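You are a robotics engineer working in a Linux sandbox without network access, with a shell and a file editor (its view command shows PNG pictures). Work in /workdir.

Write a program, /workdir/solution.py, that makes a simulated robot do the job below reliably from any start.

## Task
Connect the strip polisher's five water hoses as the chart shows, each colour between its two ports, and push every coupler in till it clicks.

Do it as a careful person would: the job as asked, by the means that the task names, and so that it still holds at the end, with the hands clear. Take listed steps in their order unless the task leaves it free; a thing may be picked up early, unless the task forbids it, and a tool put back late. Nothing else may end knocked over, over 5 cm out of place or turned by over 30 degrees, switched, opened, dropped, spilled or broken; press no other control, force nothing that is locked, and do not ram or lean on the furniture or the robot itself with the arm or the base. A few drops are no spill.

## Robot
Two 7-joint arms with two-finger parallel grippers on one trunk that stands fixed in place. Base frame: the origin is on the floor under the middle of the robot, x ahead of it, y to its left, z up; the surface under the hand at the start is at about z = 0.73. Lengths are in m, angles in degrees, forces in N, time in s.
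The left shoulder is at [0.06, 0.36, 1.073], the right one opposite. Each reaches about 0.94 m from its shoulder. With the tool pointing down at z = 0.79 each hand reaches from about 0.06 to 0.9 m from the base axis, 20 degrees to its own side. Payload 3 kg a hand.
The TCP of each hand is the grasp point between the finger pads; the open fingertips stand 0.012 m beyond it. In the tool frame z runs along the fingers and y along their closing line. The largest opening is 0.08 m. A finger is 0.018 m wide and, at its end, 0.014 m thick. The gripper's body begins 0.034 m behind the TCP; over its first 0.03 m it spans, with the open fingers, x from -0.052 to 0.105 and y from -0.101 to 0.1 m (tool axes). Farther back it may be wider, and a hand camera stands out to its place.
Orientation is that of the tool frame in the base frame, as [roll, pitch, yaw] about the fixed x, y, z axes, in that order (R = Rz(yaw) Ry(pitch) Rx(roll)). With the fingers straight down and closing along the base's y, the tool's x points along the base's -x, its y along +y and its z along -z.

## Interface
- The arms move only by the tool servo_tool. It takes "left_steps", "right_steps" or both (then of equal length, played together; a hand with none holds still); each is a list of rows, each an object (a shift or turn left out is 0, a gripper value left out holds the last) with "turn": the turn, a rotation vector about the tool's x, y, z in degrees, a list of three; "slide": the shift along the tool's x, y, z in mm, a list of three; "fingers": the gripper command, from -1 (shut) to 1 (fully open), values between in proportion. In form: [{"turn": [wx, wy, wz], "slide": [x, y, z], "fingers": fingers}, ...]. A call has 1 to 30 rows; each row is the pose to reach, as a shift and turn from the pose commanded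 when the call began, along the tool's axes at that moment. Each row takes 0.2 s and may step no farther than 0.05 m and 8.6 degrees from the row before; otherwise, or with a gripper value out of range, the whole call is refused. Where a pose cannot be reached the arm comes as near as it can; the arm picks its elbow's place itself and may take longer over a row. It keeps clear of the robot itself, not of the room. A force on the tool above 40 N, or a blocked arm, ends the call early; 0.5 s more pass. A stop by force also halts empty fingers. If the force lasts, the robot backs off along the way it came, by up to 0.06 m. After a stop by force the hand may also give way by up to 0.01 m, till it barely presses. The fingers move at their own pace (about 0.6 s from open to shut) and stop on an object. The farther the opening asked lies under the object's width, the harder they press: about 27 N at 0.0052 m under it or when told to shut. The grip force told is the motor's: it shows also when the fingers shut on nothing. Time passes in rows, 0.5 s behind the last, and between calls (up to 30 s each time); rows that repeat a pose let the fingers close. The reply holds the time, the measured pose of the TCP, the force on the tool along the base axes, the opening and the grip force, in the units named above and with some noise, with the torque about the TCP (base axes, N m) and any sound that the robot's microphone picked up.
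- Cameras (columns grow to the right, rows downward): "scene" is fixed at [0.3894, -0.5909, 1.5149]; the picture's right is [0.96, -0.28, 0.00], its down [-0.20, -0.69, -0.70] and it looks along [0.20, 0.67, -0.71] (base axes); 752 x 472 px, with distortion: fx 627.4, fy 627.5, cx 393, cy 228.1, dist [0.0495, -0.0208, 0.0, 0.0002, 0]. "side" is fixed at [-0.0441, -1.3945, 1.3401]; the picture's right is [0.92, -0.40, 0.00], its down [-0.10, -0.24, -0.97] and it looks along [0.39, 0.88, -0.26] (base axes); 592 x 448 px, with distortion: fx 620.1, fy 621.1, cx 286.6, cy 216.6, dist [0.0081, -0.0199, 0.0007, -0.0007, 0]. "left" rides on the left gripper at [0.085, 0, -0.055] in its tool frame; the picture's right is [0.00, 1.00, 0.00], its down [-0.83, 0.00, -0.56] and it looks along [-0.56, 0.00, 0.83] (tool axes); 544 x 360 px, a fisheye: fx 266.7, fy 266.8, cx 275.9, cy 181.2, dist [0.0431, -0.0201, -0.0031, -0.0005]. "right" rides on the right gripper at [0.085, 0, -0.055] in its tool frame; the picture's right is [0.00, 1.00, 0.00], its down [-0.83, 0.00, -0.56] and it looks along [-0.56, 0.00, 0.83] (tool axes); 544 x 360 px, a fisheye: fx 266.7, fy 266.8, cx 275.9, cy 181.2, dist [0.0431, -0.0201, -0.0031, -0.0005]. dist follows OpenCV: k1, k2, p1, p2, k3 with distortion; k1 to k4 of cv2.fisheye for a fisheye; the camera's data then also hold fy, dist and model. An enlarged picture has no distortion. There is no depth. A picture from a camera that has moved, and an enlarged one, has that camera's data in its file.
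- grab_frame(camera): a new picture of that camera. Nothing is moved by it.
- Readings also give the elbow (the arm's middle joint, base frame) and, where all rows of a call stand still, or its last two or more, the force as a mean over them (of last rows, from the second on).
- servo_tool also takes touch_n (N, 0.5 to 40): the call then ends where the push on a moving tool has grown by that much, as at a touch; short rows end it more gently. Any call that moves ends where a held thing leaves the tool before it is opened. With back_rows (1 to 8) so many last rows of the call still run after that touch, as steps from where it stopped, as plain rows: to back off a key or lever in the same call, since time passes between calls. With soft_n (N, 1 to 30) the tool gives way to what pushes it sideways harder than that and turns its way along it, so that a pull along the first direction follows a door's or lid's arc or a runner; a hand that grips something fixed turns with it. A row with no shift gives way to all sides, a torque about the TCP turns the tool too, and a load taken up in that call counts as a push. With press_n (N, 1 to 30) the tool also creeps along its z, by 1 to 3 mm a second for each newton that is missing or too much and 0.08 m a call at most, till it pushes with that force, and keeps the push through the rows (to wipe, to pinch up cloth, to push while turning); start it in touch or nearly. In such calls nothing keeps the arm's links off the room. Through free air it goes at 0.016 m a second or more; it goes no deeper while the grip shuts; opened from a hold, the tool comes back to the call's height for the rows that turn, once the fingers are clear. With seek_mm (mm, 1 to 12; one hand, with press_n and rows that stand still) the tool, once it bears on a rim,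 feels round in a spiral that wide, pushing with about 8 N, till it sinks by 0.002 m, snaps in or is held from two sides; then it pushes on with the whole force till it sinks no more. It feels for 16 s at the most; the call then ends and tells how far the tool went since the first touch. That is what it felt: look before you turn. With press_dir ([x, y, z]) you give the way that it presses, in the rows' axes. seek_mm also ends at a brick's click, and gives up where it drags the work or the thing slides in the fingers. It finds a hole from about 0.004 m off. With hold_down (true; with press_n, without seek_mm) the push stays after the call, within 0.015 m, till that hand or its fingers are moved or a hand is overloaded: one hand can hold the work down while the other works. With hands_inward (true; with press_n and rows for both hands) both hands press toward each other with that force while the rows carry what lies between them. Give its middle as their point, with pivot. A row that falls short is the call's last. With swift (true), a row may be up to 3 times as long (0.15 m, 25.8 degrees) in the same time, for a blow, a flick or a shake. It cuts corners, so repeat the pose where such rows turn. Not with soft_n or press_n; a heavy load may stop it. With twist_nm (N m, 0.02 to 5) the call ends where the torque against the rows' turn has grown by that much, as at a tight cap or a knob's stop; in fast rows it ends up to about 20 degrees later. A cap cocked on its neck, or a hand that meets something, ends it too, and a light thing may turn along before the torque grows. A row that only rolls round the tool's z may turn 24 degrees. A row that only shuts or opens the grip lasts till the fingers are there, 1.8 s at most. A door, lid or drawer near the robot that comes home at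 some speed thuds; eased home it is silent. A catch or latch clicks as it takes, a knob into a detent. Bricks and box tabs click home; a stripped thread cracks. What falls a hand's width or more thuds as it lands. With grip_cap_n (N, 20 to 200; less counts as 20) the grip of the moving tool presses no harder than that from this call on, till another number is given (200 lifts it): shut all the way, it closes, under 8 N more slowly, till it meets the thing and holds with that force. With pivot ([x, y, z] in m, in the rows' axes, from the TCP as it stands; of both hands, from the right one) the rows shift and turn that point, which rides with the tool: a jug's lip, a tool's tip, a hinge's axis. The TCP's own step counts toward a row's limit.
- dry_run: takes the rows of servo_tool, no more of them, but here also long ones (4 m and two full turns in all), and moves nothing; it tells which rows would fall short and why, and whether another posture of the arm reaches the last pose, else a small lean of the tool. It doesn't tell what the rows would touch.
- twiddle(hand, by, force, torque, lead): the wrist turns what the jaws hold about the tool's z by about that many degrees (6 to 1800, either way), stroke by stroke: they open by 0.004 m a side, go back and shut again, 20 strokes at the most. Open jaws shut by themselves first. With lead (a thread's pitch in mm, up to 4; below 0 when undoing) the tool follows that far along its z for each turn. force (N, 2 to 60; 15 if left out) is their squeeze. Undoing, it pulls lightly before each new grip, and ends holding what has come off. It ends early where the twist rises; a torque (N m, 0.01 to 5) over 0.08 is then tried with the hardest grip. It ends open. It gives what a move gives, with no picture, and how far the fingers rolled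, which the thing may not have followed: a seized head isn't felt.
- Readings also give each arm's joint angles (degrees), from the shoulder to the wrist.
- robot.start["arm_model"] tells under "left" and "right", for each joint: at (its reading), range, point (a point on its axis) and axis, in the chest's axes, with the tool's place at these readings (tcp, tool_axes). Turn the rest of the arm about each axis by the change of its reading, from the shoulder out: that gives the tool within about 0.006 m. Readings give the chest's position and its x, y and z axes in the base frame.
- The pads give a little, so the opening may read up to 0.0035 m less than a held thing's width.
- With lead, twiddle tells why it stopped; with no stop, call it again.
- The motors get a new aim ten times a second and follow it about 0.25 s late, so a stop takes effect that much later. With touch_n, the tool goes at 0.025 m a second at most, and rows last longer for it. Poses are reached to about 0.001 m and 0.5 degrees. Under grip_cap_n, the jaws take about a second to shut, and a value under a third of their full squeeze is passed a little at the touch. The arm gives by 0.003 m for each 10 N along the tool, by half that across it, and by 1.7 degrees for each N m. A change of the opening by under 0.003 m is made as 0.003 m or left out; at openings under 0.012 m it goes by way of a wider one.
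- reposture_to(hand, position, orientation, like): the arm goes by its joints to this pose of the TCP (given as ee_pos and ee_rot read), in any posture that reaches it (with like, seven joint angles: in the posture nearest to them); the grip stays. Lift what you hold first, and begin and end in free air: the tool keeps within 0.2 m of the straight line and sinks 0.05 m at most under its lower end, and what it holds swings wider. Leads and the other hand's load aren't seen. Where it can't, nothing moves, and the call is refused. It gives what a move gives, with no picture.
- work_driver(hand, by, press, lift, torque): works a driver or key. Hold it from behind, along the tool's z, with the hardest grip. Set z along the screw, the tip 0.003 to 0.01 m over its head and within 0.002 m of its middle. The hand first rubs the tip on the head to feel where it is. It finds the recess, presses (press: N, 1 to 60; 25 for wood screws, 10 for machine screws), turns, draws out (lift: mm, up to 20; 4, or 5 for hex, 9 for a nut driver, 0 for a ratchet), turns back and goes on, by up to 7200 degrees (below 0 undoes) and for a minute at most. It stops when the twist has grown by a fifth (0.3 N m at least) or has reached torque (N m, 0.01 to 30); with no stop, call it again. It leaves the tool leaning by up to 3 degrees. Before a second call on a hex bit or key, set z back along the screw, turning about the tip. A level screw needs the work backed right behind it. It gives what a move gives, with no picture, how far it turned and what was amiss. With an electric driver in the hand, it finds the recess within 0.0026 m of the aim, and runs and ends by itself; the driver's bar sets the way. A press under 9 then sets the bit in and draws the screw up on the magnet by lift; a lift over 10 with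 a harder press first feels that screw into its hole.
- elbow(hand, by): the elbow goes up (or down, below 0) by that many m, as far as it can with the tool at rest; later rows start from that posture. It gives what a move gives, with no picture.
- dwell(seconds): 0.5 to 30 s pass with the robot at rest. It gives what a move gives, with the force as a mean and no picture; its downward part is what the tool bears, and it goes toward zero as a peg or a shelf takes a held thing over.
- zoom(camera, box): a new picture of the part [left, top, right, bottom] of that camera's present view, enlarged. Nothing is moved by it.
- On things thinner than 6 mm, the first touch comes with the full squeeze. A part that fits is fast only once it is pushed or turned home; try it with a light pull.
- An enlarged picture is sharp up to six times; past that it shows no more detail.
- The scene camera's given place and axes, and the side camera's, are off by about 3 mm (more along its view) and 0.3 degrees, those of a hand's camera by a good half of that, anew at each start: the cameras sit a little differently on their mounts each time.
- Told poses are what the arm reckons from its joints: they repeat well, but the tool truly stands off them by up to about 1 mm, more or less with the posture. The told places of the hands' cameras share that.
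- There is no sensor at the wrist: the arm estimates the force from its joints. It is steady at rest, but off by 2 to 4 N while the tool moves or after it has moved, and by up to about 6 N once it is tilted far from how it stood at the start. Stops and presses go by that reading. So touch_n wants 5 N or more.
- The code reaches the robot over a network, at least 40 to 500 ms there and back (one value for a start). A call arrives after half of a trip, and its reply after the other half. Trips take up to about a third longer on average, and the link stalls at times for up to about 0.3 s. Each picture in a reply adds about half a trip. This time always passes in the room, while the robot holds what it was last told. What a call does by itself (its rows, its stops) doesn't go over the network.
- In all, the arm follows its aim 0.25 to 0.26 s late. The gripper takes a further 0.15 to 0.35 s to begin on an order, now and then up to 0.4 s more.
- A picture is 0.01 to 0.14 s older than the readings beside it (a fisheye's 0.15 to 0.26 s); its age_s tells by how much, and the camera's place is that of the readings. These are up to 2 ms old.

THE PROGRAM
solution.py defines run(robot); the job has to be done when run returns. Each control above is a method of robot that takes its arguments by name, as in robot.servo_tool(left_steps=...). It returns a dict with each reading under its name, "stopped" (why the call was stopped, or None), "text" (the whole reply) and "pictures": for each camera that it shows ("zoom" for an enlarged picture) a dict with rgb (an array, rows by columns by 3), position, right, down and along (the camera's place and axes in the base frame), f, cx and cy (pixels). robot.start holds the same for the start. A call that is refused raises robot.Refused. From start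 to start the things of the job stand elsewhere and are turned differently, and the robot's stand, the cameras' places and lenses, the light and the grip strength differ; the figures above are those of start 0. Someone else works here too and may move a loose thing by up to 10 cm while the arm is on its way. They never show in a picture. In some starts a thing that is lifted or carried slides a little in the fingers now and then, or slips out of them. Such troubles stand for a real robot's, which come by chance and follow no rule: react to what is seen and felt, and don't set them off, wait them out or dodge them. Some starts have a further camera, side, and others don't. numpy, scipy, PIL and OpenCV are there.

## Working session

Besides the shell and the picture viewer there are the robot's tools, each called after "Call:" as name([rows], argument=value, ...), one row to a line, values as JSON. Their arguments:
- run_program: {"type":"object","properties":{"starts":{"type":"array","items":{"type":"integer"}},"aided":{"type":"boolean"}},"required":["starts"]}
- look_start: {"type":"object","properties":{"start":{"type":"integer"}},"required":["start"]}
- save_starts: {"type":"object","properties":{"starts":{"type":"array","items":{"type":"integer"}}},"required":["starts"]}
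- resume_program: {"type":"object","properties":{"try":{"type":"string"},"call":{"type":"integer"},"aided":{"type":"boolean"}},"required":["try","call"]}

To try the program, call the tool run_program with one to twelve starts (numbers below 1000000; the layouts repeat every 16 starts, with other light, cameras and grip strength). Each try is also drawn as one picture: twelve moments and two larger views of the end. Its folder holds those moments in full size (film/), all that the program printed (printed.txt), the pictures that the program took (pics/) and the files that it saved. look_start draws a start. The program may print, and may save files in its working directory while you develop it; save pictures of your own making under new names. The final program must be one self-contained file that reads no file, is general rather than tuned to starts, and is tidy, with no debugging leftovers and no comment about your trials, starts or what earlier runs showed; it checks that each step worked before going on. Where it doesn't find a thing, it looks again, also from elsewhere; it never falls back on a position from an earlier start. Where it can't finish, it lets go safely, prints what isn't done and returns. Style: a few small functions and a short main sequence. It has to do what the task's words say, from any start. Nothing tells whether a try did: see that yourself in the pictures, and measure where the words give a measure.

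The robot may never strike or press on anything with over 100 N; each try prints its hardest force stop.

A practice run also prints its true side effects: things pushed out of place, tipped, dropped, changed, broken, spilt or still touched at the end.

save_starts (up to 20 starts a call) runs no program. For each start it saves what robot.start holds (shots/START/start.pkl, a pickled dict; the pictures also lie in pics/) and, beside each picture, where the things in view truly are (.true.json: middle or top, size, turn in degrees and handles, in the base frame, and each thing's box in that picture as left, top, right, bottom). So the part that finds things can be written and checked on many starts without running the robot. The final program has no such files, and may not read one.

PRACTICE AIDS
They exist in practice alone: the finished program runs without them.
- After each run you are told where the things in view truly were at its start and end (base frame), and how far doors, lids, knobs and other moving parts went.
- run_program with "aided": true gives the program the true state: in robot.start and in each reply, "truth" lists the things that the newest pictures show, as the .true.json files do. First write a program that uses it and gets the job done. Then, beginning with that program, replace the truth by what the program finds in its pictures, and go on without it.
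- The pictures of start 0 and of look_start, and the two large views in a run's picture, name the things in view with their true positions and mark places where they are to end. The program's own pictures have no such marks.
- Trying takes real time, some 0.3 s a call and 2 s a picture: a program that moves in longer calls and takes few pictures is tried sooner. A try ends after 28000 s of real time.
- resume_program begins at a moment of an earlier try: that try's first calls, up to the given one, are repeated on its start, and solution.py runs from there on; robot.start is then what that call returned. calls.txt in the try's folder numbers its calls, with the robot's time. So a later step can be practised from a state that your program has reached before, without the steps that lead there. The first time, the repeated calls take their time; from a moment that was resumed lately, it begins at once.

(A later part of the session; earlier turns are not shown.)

View /workdir/tmp/m_scene0.png

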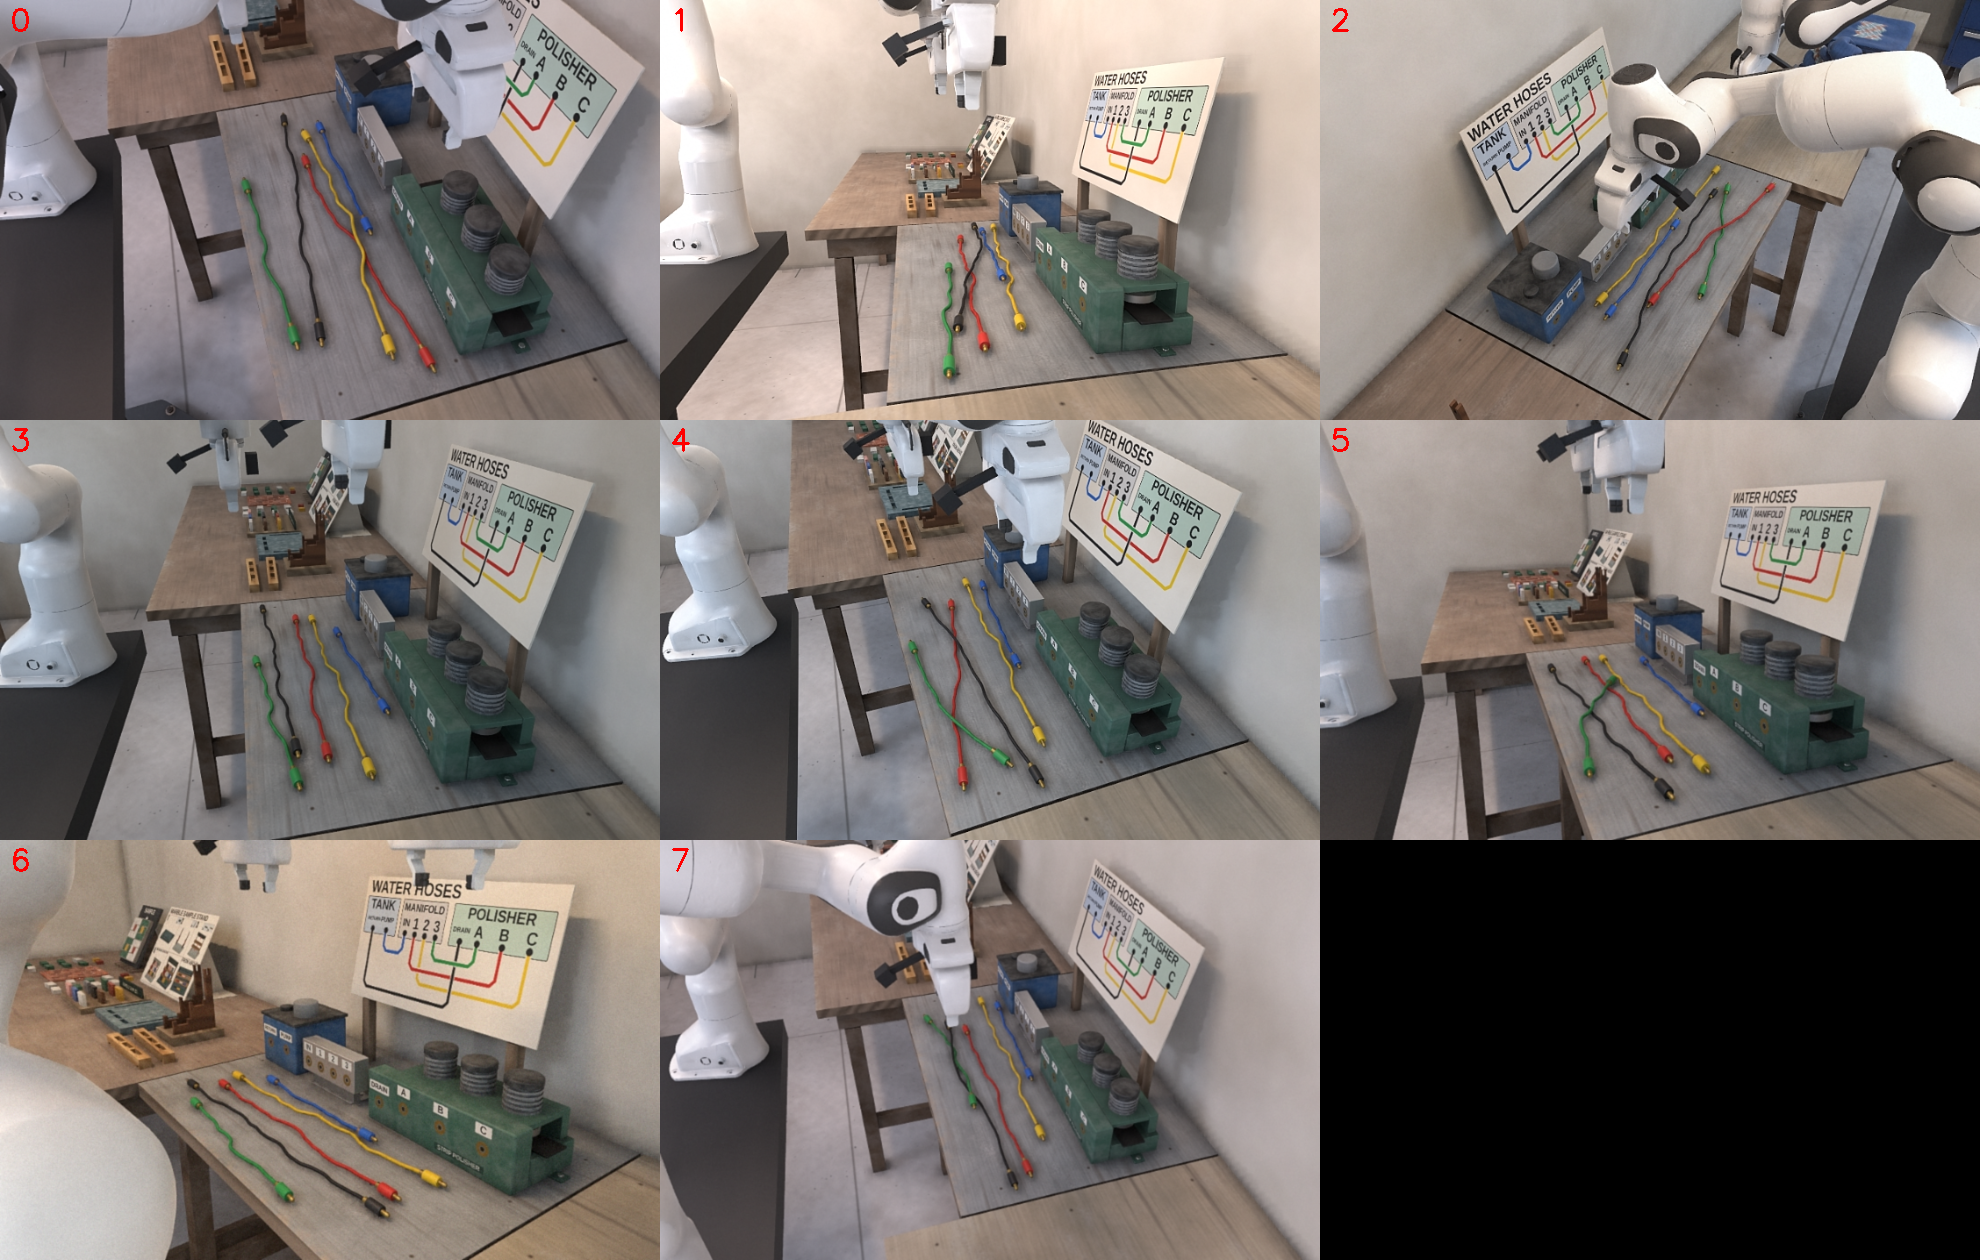

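View /workdir/tmp/m_left0.png

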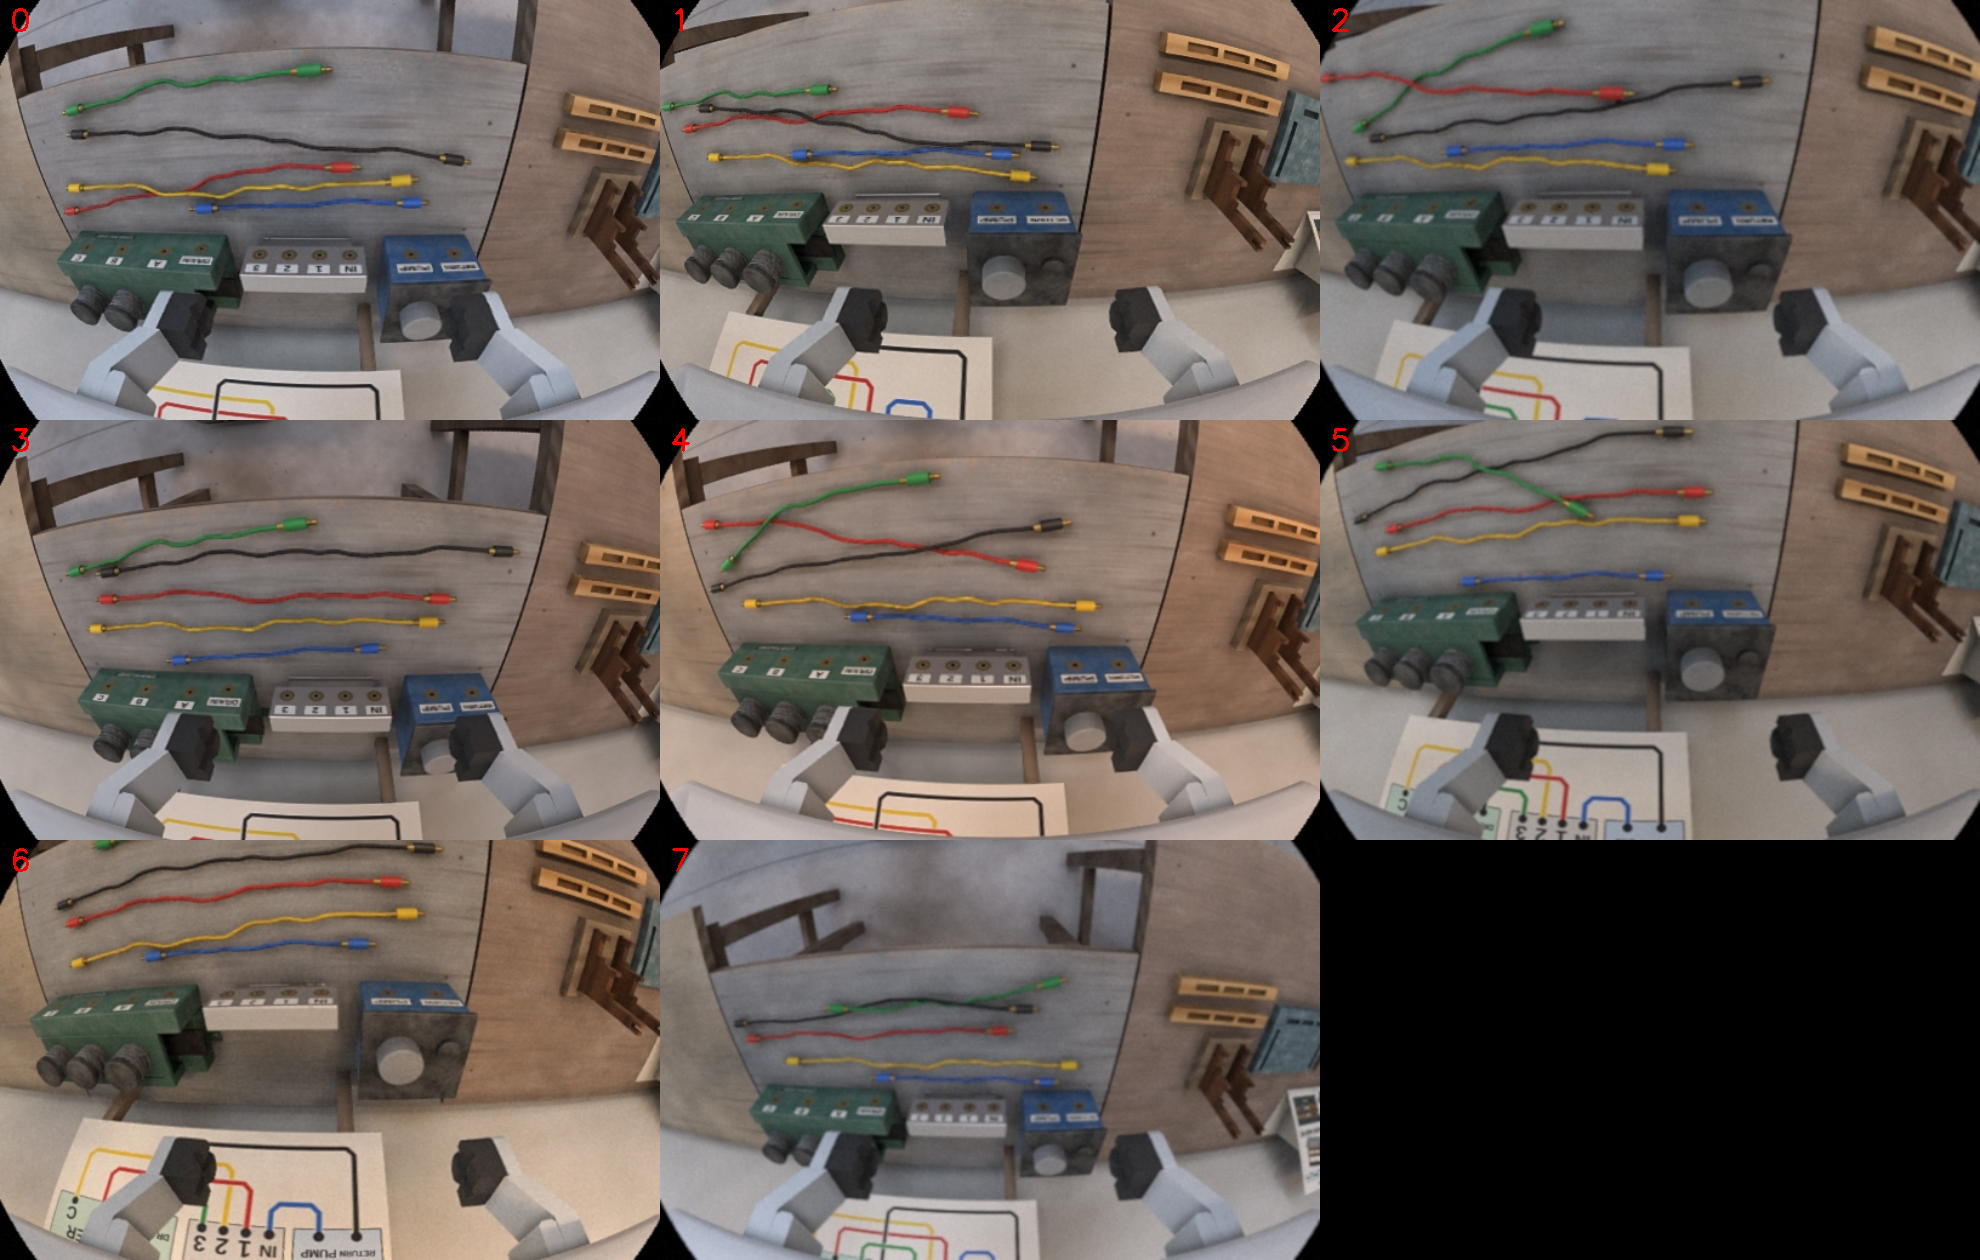

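View /workdir/tmp/m_scene1.png

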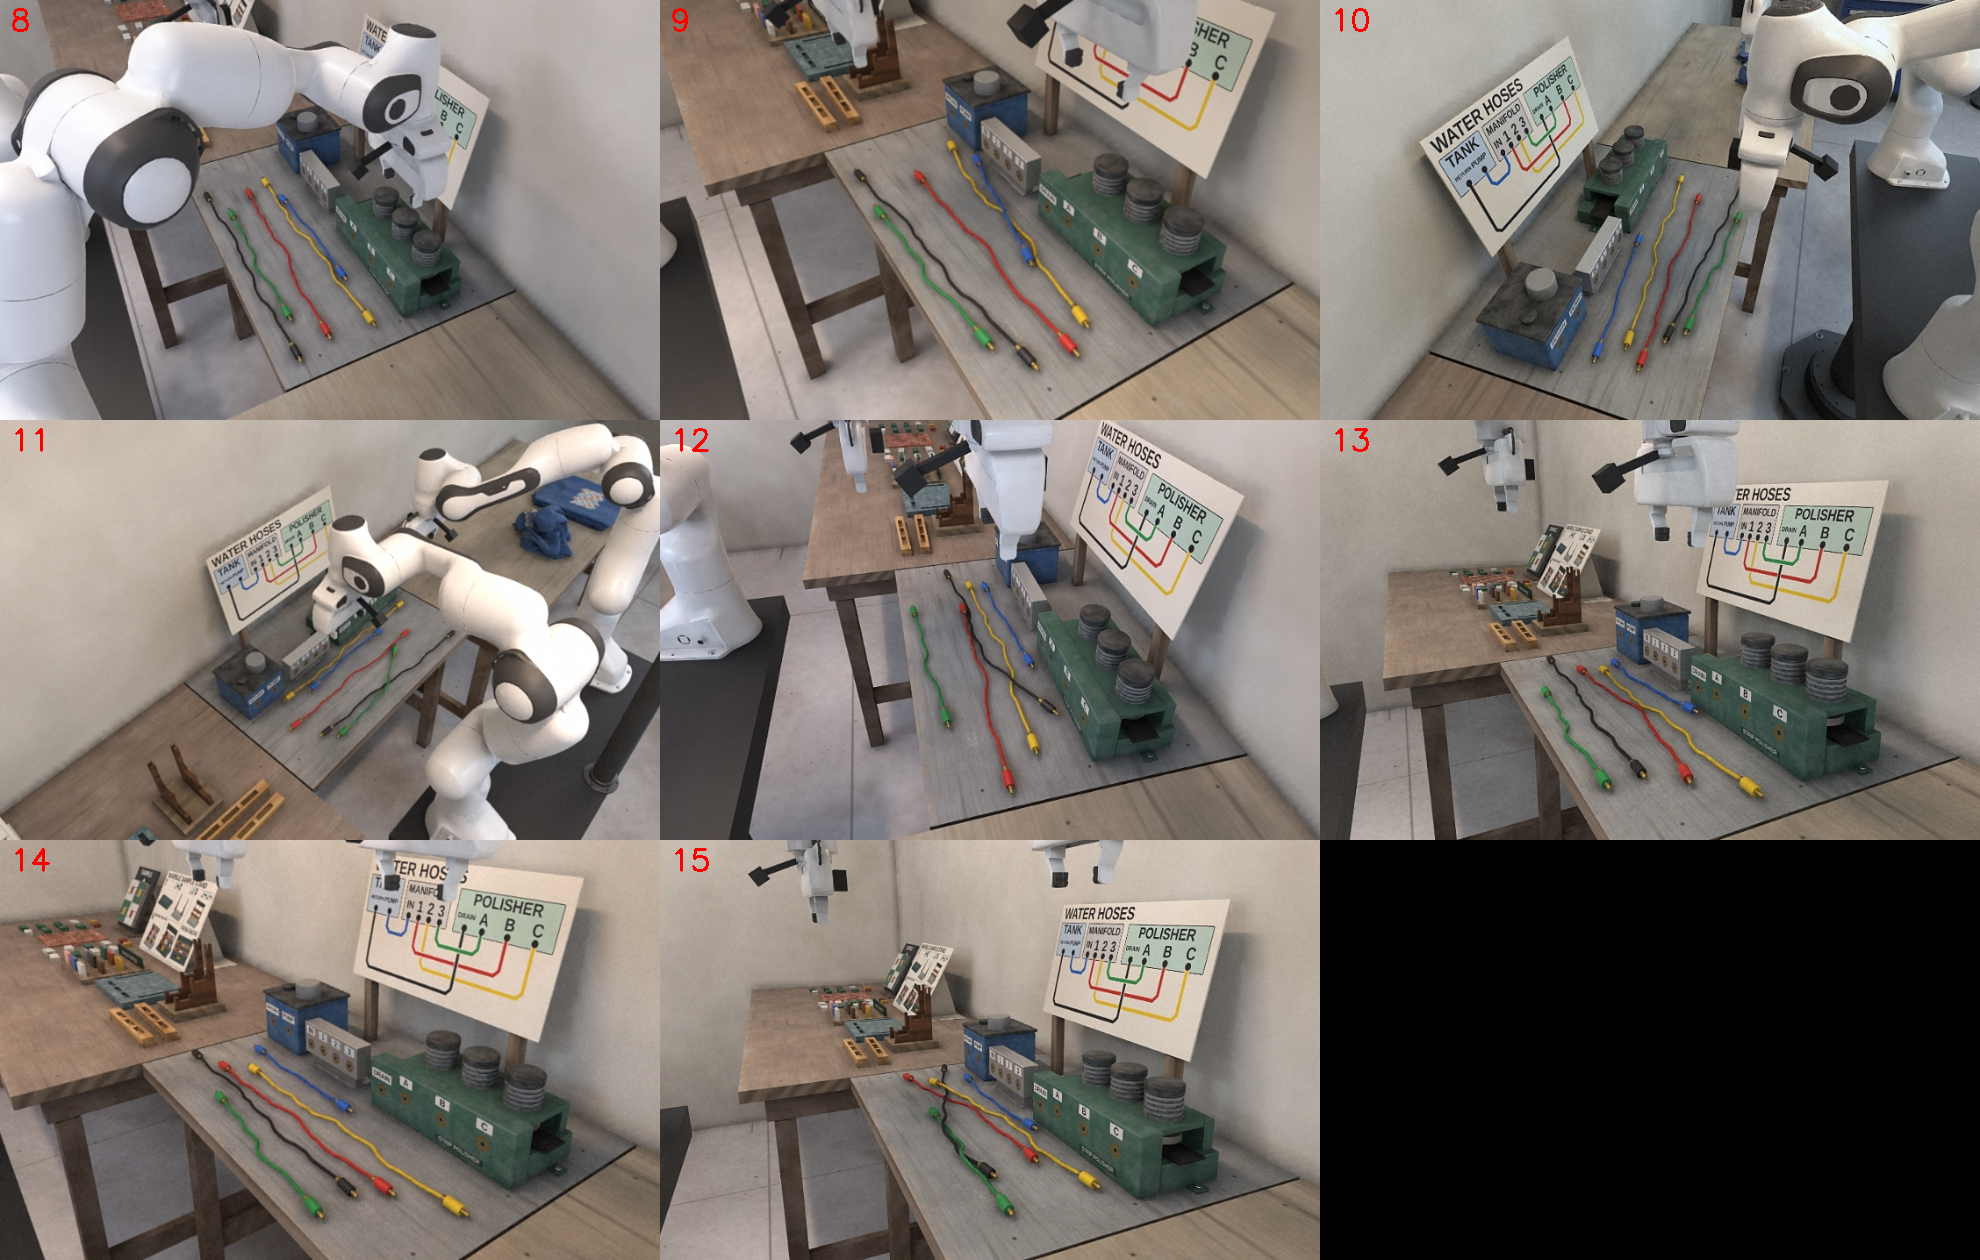

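View /workdir/tmp/m_left1.png

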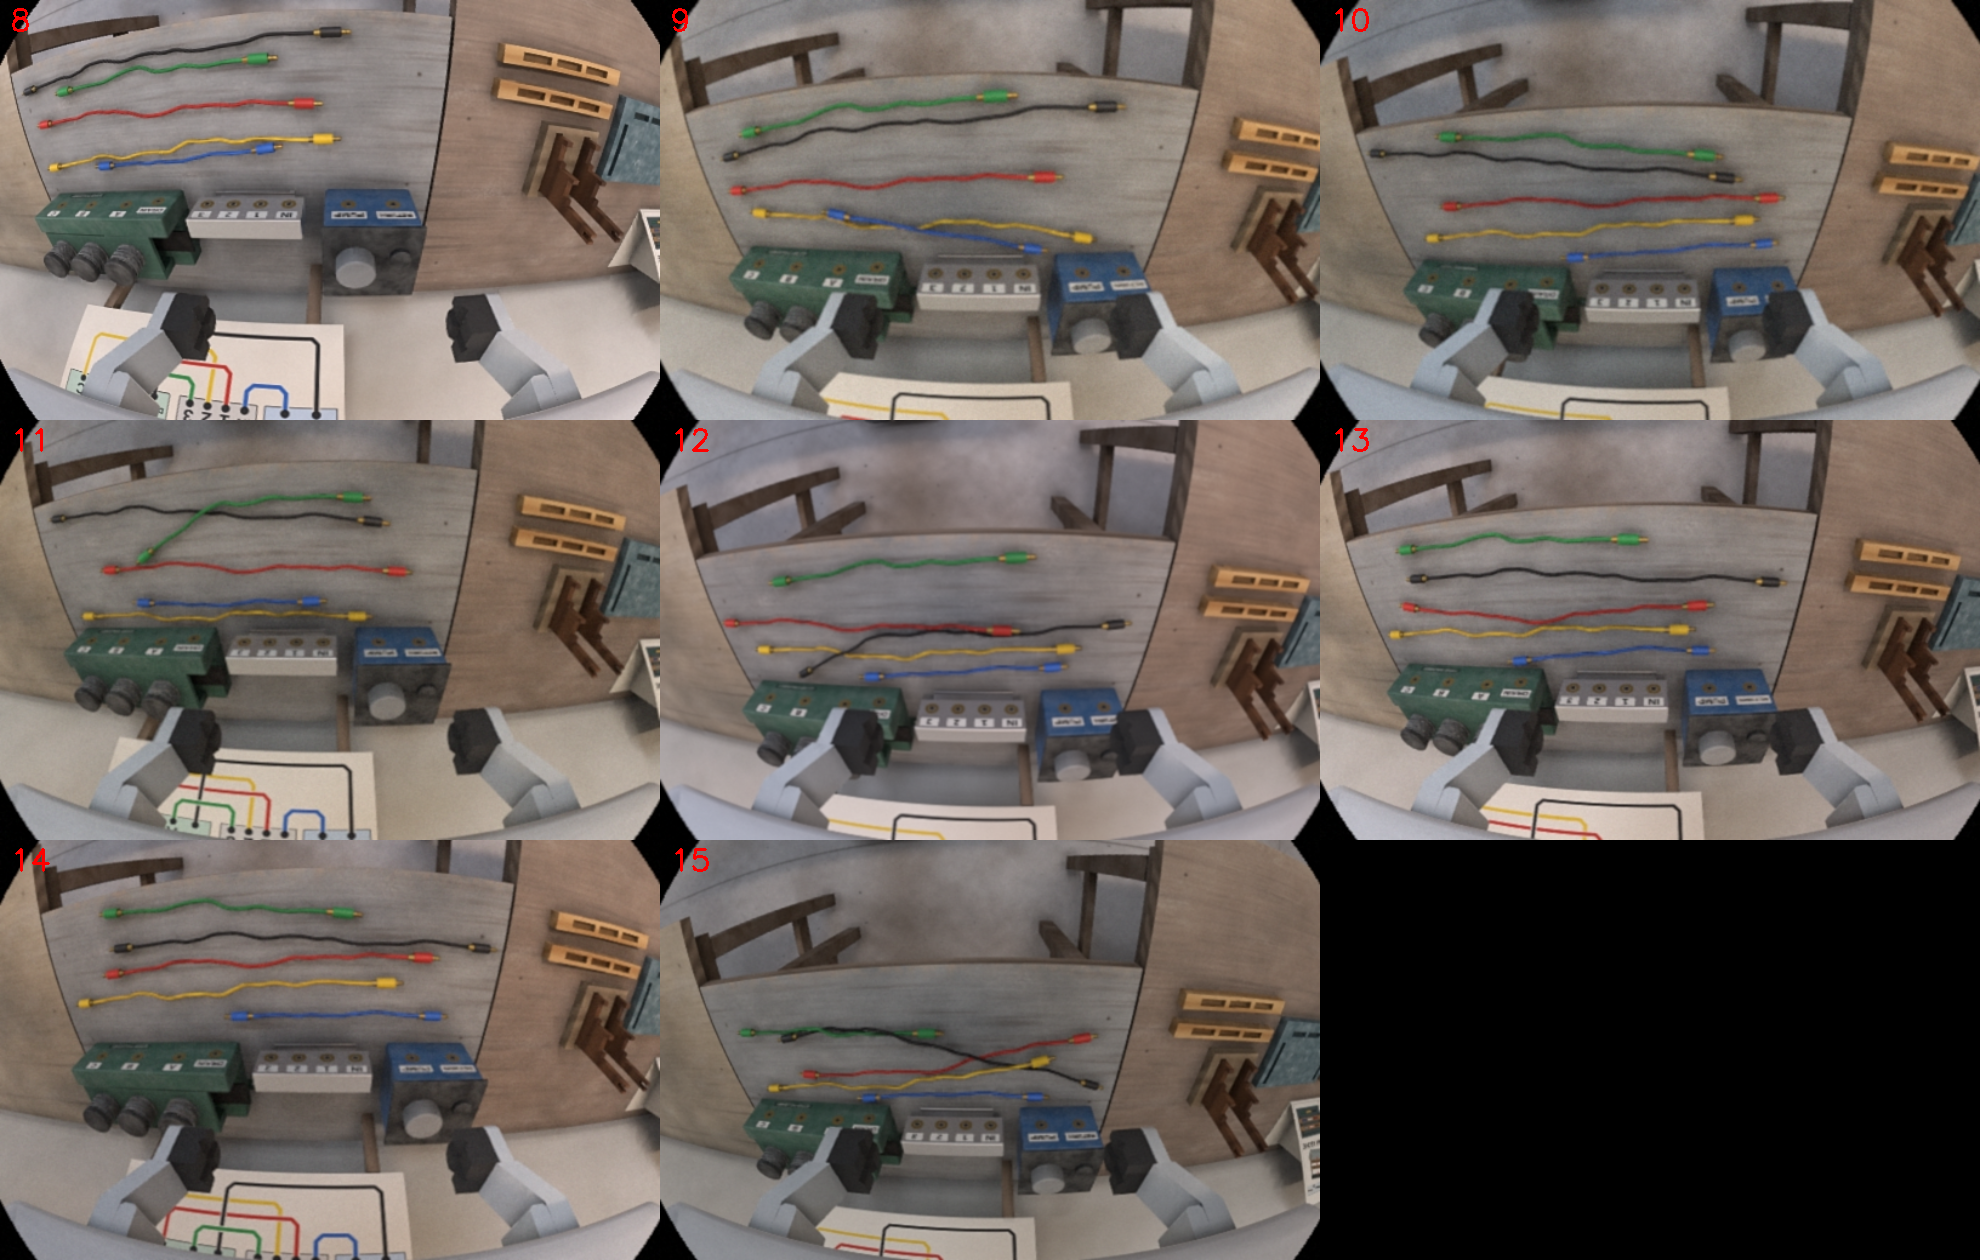

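```bash
cd /workdir; cat > tmp/base.py <<'E'
import numpy as np, cv2, pickle
from scipy.spatial.transform import Rotation as Rot

def unit(v):
    v=np.asarray(v,float); return v/np.linalg.norm(v)

def rays(pic, uv):
    uv=np.asarray(uv,float).reshape(-1,1,2)
    K=np.array([[pic['f'],0,pic['cx']],[0,pic.get('fy',pic['f']),pic['cy']],[0,0,1]])
    m=pic.get('model')
    if m=='fisheye': n=cv2.fisheye.undistortPoints(uv,K,np.asarray(pic['dist'],float))
    elif m=='radial': n=cv2.undistortPoints(uv,K,np.asarray(pic['dist'],float))
    else: n=cv2.undistortPoints(uv,K,None)
    n=n.reshape(-1,2)
    d=n[:,:1]*np.asarray(pic['right'])+n[:,1:]*np.asarray(pic['down'])+np.asarray(pic['along'])
    return d/np.linalg.norm(d,axis=1,keepdims=True)

def project(pic,P):
    P=np.asarray(P,float); sh=P.shape[:-1]
    q=(P.reshape(-1,3)-np.asarray(pic['position']))@np.array([pic['right'],pic['down'],pic['along']]).T
    m=pic.get('model')
    if m=='fisheye':
        r=np.hypot(q[:,0],q[:,1])+1e-12; th=np.arctan2(r,q[:,2]); k=pic['dist']; t2=th*th
        s=th*(1+t2*(k[0]+t2*(k[1]+t2*(k[2]+t2*k[3]))))/r
        n=q[:,:2]*s[:,None]
    else:
        n=q[:,:2]/q[:,2:]
        if m=='radial':
            k=pic['dist']; r2=(n**2).sum(1); x,y=n.T
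            s=1+r2*(k[0]+r2*(k[1]+r2*k[4]))
            n=np.stack([x*s+2*k[2]*x*y+k[3]*(r2+2*x*x), y*s+k[2]*(r2+2*y*y)+2*k[3]*x*y],1)
    return (n*[pic['f'],pic.get('fy',pic['f'])]+[pic['cx'],pic['cy']]).reshape(*sh,2)

def triang(obs):
    A=np.zeros((3,3)); b=np.zeros(3)
    for pic,uv in obs:
        d=rays(pic,uv)[0]; M=np.eye(3)-np.outer(d,d); A+=M; b+=M@np.asarray(pic['position'])
    return np.linalg.solve(A,b)

def toolrot(yaw=0,tilt=0):
    """fingers lean by tilt toward the heading yaw; camera trails"""
    return Rot.from_euler('z',yaw,degrees=True)*Rot.from_euler('y',180-tilt,degrees=True)

class Arm:
    def __init__(s,robot,side):
        s.robot=robot; s.side=side; s.read(robot.start)
    def read(s,r):
        s.r=r; s.p=np.array(r[s.side+'_ee_pos']); s.R=Rot.from_euler('xyz',r[s.side+'_ee_rot'],degrees=True)
    def go(s,p,R=None,f=None,step=0.04,**kw):
        R=s.R if R is None else R
        while True:
            d=s.R.inv().apply(np.asarray(p)-s.p); w=(s.R.inv()*R).as_rotvec(degrees=True)
            n=int(max(np.linalg.norm(d)/step,np.linalg.norm(w)/8,0)+1)
            rows=[dict(turn=list(w*i/n),slide=list(d*1000*i/n)) for i in range(1,min(n,30)+1)]
            if f is not None:
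                for r in rows: r['fingers']=f
            r=s.robot.servo_tool(**{s.side+'_steps':rows},**kw); s.read(r)
            if n<=30 or r['stopped']: return r
E
cat tmp/base.py > solution.py; cat >> solution.py <<'E'

def run(robot):
    import time
    L=Arm(robot,'left'); Rr=Arm(robot,'right')
    log=[]
    def keep(name,r):
        log.append((name,r)); print(name, list(r['pictures']), r['text'])
    print([a for a in dir(robot) if not a.startswith('_')])
    keep('r',Rr.go([0.45,-0.35,1.05],toolrot(0,0)))
    keep('l',L.go([0.56,0.25,0.88],toolrot(0,25)))
    keep('g',robot.grab_frame(camera='left'))
    keep('z',robot.zoom(camera='left',box=[150,100,400,270]))
    keep('z',robot.zoom(camera='left',box=[0,0,544,360]))
    keep('l',L.go([0.58,0.05,0.86],toolrot(0,25)))
    keep('g',robot.grab_frame(camera='left'))
    keep('z',robot.zoom(camera='left',box=[150,100,400,270]))
    keep('l',L.go([0.58,0.38,0.86],toolrot(0,25)))
    keep('g',robot.grab_frame(camera='left'))
    keep('z',robot.zoom(camera='left',box=[150,100,400,270]))
    keep('l',L.go([0.5,0.368,0.86],toolrot(0,0)))
    keep('l',L.go([0.574,0.368,0.80],toolrot(90,0)))
    keep('g',robot.grab_frame(camera='left'))
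    keep('z',robot.zoom(camera='left',box=[200,100,350,200]))
    keep('s',robot.grab_frame(camera='scene'))
    keep('s',robot.zoom(camera='scene',box=[250,0,450,200]))
    keep('l',L.go([0.5,0.2,1.0],toolrot(0,50)))
    keep('g',robot.grab_frame(camera='left'))
    keep('d',robot.dry_run(left_steps=[dict(slide=[0,0,900])]))
    pickle.dump(log,open('log.pkl','wb'))
E
```

```text
(no output)
```

Call:
run_program(starts=[0], aided=true)

```text
start 0: the program ran to its end; ended at 21 s after 20 calls; force stops 0; side effects: none; picture: runs/002_start0/film.png
truly, at the start (base frame, m): blue hose middle [0.618, 0.231, 0.734]; blue coupler middle [0.613, 0.388, 0.738], turned -5.0 degrees; blue coupler middle [0.623, 0.074, 0.738], turned -4.0 degrees; yellow hose middle [0.587, 0.096, 0.735]; yellow coupler middle [0.574, 0.368, 0.738], turned 7.0 degrees; yellow coupler middle [0.577, -0.176, 0.738], turned 19.0 degrees; red hose middle [0.587, 0.036, 0.734]; red coupler middle [0.554, 0.286, 0.738], turned 0.0 degrees; red coupler middle [0.627, -0.213, 0.738], turned 6.0 degrees; black hose middle [0.509, 0.159, 0.734]; black coupler middle [0.539, 0.44, 0.738], turned -7.0 degrees; black coupler middle [0.479, -0.123, 0.738], turned -8.0 degrees; green hose middle [0.428, 0.065, 0.734]; green coupler middle [0.42, 0.247, 0.738], turned -2.0 degrees; green coupler middle [0.438, -0.117, 0.738], turned -3.0 degrees
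truly, at the end (base frame, m): blue hose middle [0.618, 0.231, 0.734]; blue coupler middle [0.613, 0.388, 0.738], turned -5.0 degrees; blue coupler middle [0.623, 0.074, 0.738], turned -4.0 degrees; yellow hose middle [0.587, 0.096, 0.735]; yellow coupler middle [0.574, 0.368, 0.738], turned 7.0 degrees; yellow coupler middle [0.577, -0.176, 0.738], turned 19.0 degrees; red hose middle [0.587, 0.036, 0.734]; red coupler middle [0.554, 0.286, 0.738], turned 0.0 degrees; red coupler middle [0.627, -0.213, 0.738], turned 6.0 degrees; black hose middle [0.509, 0.159, 0.734]; black coupler middle [0.539, 0.44, 0.738], turned -7.0 degrees; black coupler middle [0.479, -0.123, 0.738], turned -8.0 degrees; green hose middle [0.428, 0.065, 0.734]; green coupler middle [0.42, 0.247, 0.738], turned -2.0 degrees; green coupler middle [0.438, -0.117, 0.738], turned -3.0 degrees
8, 1.3]
left_moment: [-0.26, 0.34, -0.06]
left_opening: 0.0799
left_grasp_force: 0.0
left_joint angles: [-51.8, 9.0, 48.2, 148.8, -14.5, 25.9, 9.2]
left_elbow: [0.1719, 0.4029, 1.3771]
right_ee_pos: [0.4498, -0.3497, 1.05]
right_ee_rot: [-180.0, 0.0, 180.0]
right_force: [-0.4, 0.4, -0.3]
right_moment: [-0.02, 0.05, -0.03]
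right_opening: 0.0799
right_grasp_force: 0.1
right_joint angles: [7.3, -26.5, -5.6, 148.7, -3.0, 57.7, 3.9]
right_elbow: [-0.0062, -0.3771, 1.392]
left joints allow a turn about the tool's z of: [250.0, -110.0]
chest position: [-0.0001, -0.0001, 1.073]
chest axes: [[1.0, 0.0, 0.0], [0.0, 1.0, -0.0001], [0.0, 0.0001, 1.0]]
l [] t: 14.5
left_ee_pos: [0.5743, 0.3687, 0.8]
left_ee_rot: [180.0, 0.3, -89.7]
left_force: [-1.1, 1.1, 1.0]
left_moment: [-0.28, -0.06, -0.01]
left_opening: 0.0799
left_grasp_force: 0.1
left_joint angles: [-23.2, 25.4, 19.8, 133.0, -21.3, 24.3, 104.7]
left_elbow: [0.26, 0.416, 1.325]
right_ee_pos: [0.4496, -0.3497, 1.0501]
right_ee_rot: [-180.0, 0.0, 180.0]
right_force: [-0.9, -0.2, -0.3]
right_moment: [0.1, 0.02, 0.02]
right_opening: 0.0799
right_grasp_force: 0.1
right_joint angles: [7.3, -26.5, -5.6, 148.7, -3.0, 57.7, 3.9]
right_elbow: [-0.0062, -0.3771, 1.392]
left joints allow a turn about the tool's z of: [340.0, -70.0]
chest position: [-0.0003, -0.0001, 1.073]
chest axes: [[1.0, -0.0001, 0.0002], [0.0001, 1.0, -0.0001], [-0.0002, 0.0001, 1.0]]
g ['left'] taken
z ['zoom'] 3.44 times; it has an f, cx and cy of its own
s ['scene'] taken
s ['zoom'] 2.37 times; it has an f, cx and cy of its own
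l [] t: 20.7
left_ee_pos: [0.4992, 0.2, 1.0004]
left_ee_rot: [179.8, 49.9, 179.5]
left_force: [0.7, 2.7, -1.5]
left_moment: [-0.37, 0.05, -0.34]
left_opening: 0.0799
left_grasp_force: 0.1
left_joint angles: [131.7, 49.7, -92.4, 150.4, 116.7, 12.2, -58.9]
left_elbow: [-0.037, 0.1269, 1.28]
right_ee_pos: [0.4498, -0.3497, 1.05]
right_ee_rot: [-180.0, 0.0, 180.0]
right_force: [-1.3, -0.5, -0.1]
right_moment: [0.01, -0.05, 0.02]
right_opening: 0.0799
right_grasp_force: 0.0
right_joint angles: [7.3, -26.5, -5.6, 148.7, -2.9, 57.7, 3.9]
right_elbow: [-0.0062, -0.3771, 1.392]
left joints allow a turn about the tool's z of: [170.0, -240.0]
chest position: [0.0, -0.0001, 1.073]
chest axes: [[1.0, 0.0, 0.0], [0.0, 1.0, -0.0001], [0.0, 0.0001, 1.0]]
g ['left'] taken
d [] left hand would fall short: row 1 (row 1: joint 2 at its end (1 is at the shoulder); short by 0.388 m and 0.0 degrees; no clear posture reaches the last pose from here)
```

```bash
cd /workdir; ls -R runs/002_start0; cat runs/002_start0/calls.txt | cut -c1-200; head -40 runs/002_start0/printed.txt; cat runs/002_start0/pics/*zoom*.json
```

```text
runs/002_start0:
calls.txt
film
film.png
log.pkl
pics
printed.txt
solution.py

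runs/002_start0/film:
00_0s.png
01_0s.png
02_7s.png
03_7s.png
04_14s.png
05_14s.png
06_15s.png
07_15s.png
08_21s.png
09_21s.png
10_21s.png
11_21s.png

runs/002_start0/pics:
000_left.json
000_left.png
000_right.json
000_right.png
000_scene.json
000_scene.png
000_side.json
000_side.png
003_left.json
003_left.png
004_zoom.json
004_zoom.png
005_zoom.json
005_zoom.png
008_left.json
008_left.png
009_zoom.json
009_zoom.png
011_left.json
011_left.png
012_zoom.json
012_zoom.png
016_left.json
016_left.png
017_zoom.json
017_zoom.png
018_scene.json
018_scene.png
019_zoom.json
019_zoom.png
022_left.json
022_left.png
1 2.4 s servo_tool
2 4.4 s servo_tool
3 4.5 s grab_frame
4 4.7 s zoom
5 4.8 s zoom
6 6.7 s servo_tool
7 6.8 s grab_frame
8 7.0 s zoom
9 9.6 s servo_tool
10 9.7 s grab_frame
11 9.8 s zoom
12 11.5 s servo_tool
13 14.5 s servo_tool
14 14.6 s grab_frame
15 14.8 s zoom
16 15.0 s grab_frame
17 15.2 s zoom
18 20.7 s servo_tool
19 20.8 s grab_frame
20 21.0 s dry_run
['Refused', 'start']
r [] t: 2.4
left_ee_pos: [0.446, 0.2719, 1.0764]
left_ee_rot: [-179.9, 0.0, 179.9]
left_force: [0.9, -1.0, 1.3]
left_moment: [-0.08, 0.31, 0.04]
left_opening: 0.0799
left_grasp_force: 0.1
left_joint angles: [5.5, -27.1, 6.9, 145.1, 3.6, 61.9, 9.8]
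left_elbow: [-0.012, 0.3569, 1.3921]
right_ee_pos: [0.4496, -0.3495, 1.0493]
right_ee_rot: [179.9, 0.1, 180.0]
right_force: [-0.5, -0.7, -0.5]
right_moment: [0.08, 0.03, 0.02]
right_opening: 0.0799
right_grasp_force: 0.0
right_joint angles: [7.4, -26.6, -5.7, 149.0, -2.8, 57.4, 3.8]
right_elbow: [-0.0069, -0.3768, 1.3921]
right joints allow a turn about the tool's z of: [170.0, -260.0]
chest position: [0.0001, 0.0, 1.073]
chest axes: [[1.0, -0.0001, -0.0002], [0.0001, 1.0, -0.0002], [0.0002, 0.0002, 1.0]]
l [] t: 4.4
left_ee_pos: [0.5602, 0.25, 0.8804]
left_ee_rot: [179.9, 25.0, 180.0]
left_force: [1.0, 0.9, 1.9]
left_moment: [-0.4, 0.36, -0.06]
left_opening: 0.0799
left_grasp_force: 0.0
left_joint angles: [16.2, 11.7, -11.6, 143.6, -59.4, 0.0, 64.7]
left_elbow: [0.202, 0.3359, 1.3659]
right_ee_pos: [0.4496, -0.3497, 1.0503]
right_ee_rot: [-180.0, 0.1, 180.0]
right_force: [-1.5, -0.4, -0.4]
right_moment: [0.09, -0.11, -0.09]
right_opening: 0.0799
right_grasp_force: 0.0
right_joint angles: [7.3, -26.5, -5.6, 148.7, -3.0, 57.7, 3.9]
right_elbow: [-0.0062, -0.3771, 1.392]
left joints allow a turn about the tool's z of: [280.0, -160.0]
chest position: [-0.0004, -0.0002, 1.073]
{"position": [0.4611, 0.2499, 0.8937], "right": [-0.0001, 1.0, -0.0002], "down": [0.5139, 0.0001, 0.8579], "along": [0.8579, -0.0, -0.5139], "f": 522.8, "cx": 274.0, "cy": 262.9, "age_s": 0.162}{"position": [0.461, 0.2499, 0.8937], "right": [-0.0004, 1.0, -0.0004], "down": [0.514, 0.0005, 0.8578], "along": [0.8578, 0.0002, -0.514], "f": 126.8, "cx": 271.8, "cy": 271.8, "age_s": 0.186}{"position": [0.4803, 0.0493, 0.8728], "right": [-0.0007, 1.0, 0.0004], "down": [0.5144, 0.0001, 0.8575], "along": [0.8575, 0.0008, -0.5144], "f": 522.8, "cx": 274.0, "cy": 262.9, "age_s": 0.189}{"position": [0.4808, 0.3801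, 0.8719], "right": [0.0024, 1.0, -0.0026], "down": [0.5114, 0.0011, 0.8594], "along": [0.8593, -0.0034, -0.5114], "f": 522.8, "cx": 274.0, "cy": 262.9, "age_s": 0.193}{"position": [0.5763, 0.2828, 0.8539], "right": [-1.0, -0.0046, -0.001], "down": [-0.0043, 0.8246, 0.5657], "along": [-0.0018, 0.5657, -0.8246], "f": 918.0, "cx": 275.3, "cy": 385.8, "age_s": 0.17}{"position": [0.3894, -0.5909, 1.5149], "right": [0.9601, -0.2795, 0.0], "down": [-0.1997, -0.6861, -0.6995], "along": [0.1955, 0.6716, -0.7146], "f": 1489.8, "cx": 477.6, "cy": 538.1, "age_s": 0.09}
```

```bash
cd /workdir; cat > tmp/sheet.py <<'E'
import sys,cv2,numpy as np
out=sys.argv[1]; cols=int(sys.argv[2]); fs=sys.argv[3:]
ims=[cv2.imread(f) for f in fs]
H=max(i.shape[0] for i in ims); W=max(i.shape[1] for i in ims)
T=[]
for f,i in zip(fs,ims):
    t=np.zeros((H,W,3),np.uint8); t[:i.shape[0],:i.shape[1]]=i
    cv2.putText(t,f.split('/')[-1][:-4],(5,18),0,0.55,(0,255,255),1); T.append(t)
while len(T)%cols: T.append(T[0]*0)
m=np.vstack([np.hstack(T[i:i+cols]) for i in range(0,len(T),cols)])
if m.shape[1]>2000: m=cv2.resize(m,None,fx=2000/m.shape[1],fy=2000/m.shape[1],interpolation=cv2.INTER_AREA)
cv2.imwrite(out,m)
E
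cd runs/002_start0/pics; python3 /workdir/tmp/sheet.py /workdir/tmp/a.png 3 003_left.png 004_zoom.png 005_zoom.png 008_left.png 009_zoom.png 012_zoom.png 016_left.png 017_zoom.png 022_left.png;  python3 /workdir/tmp/sheet.py /workdir/tmp/b.png 2 018_scene.png 019_zoom.png ../film/02_7s.png ../film/06_15s.png
```

```text
(no output)
```

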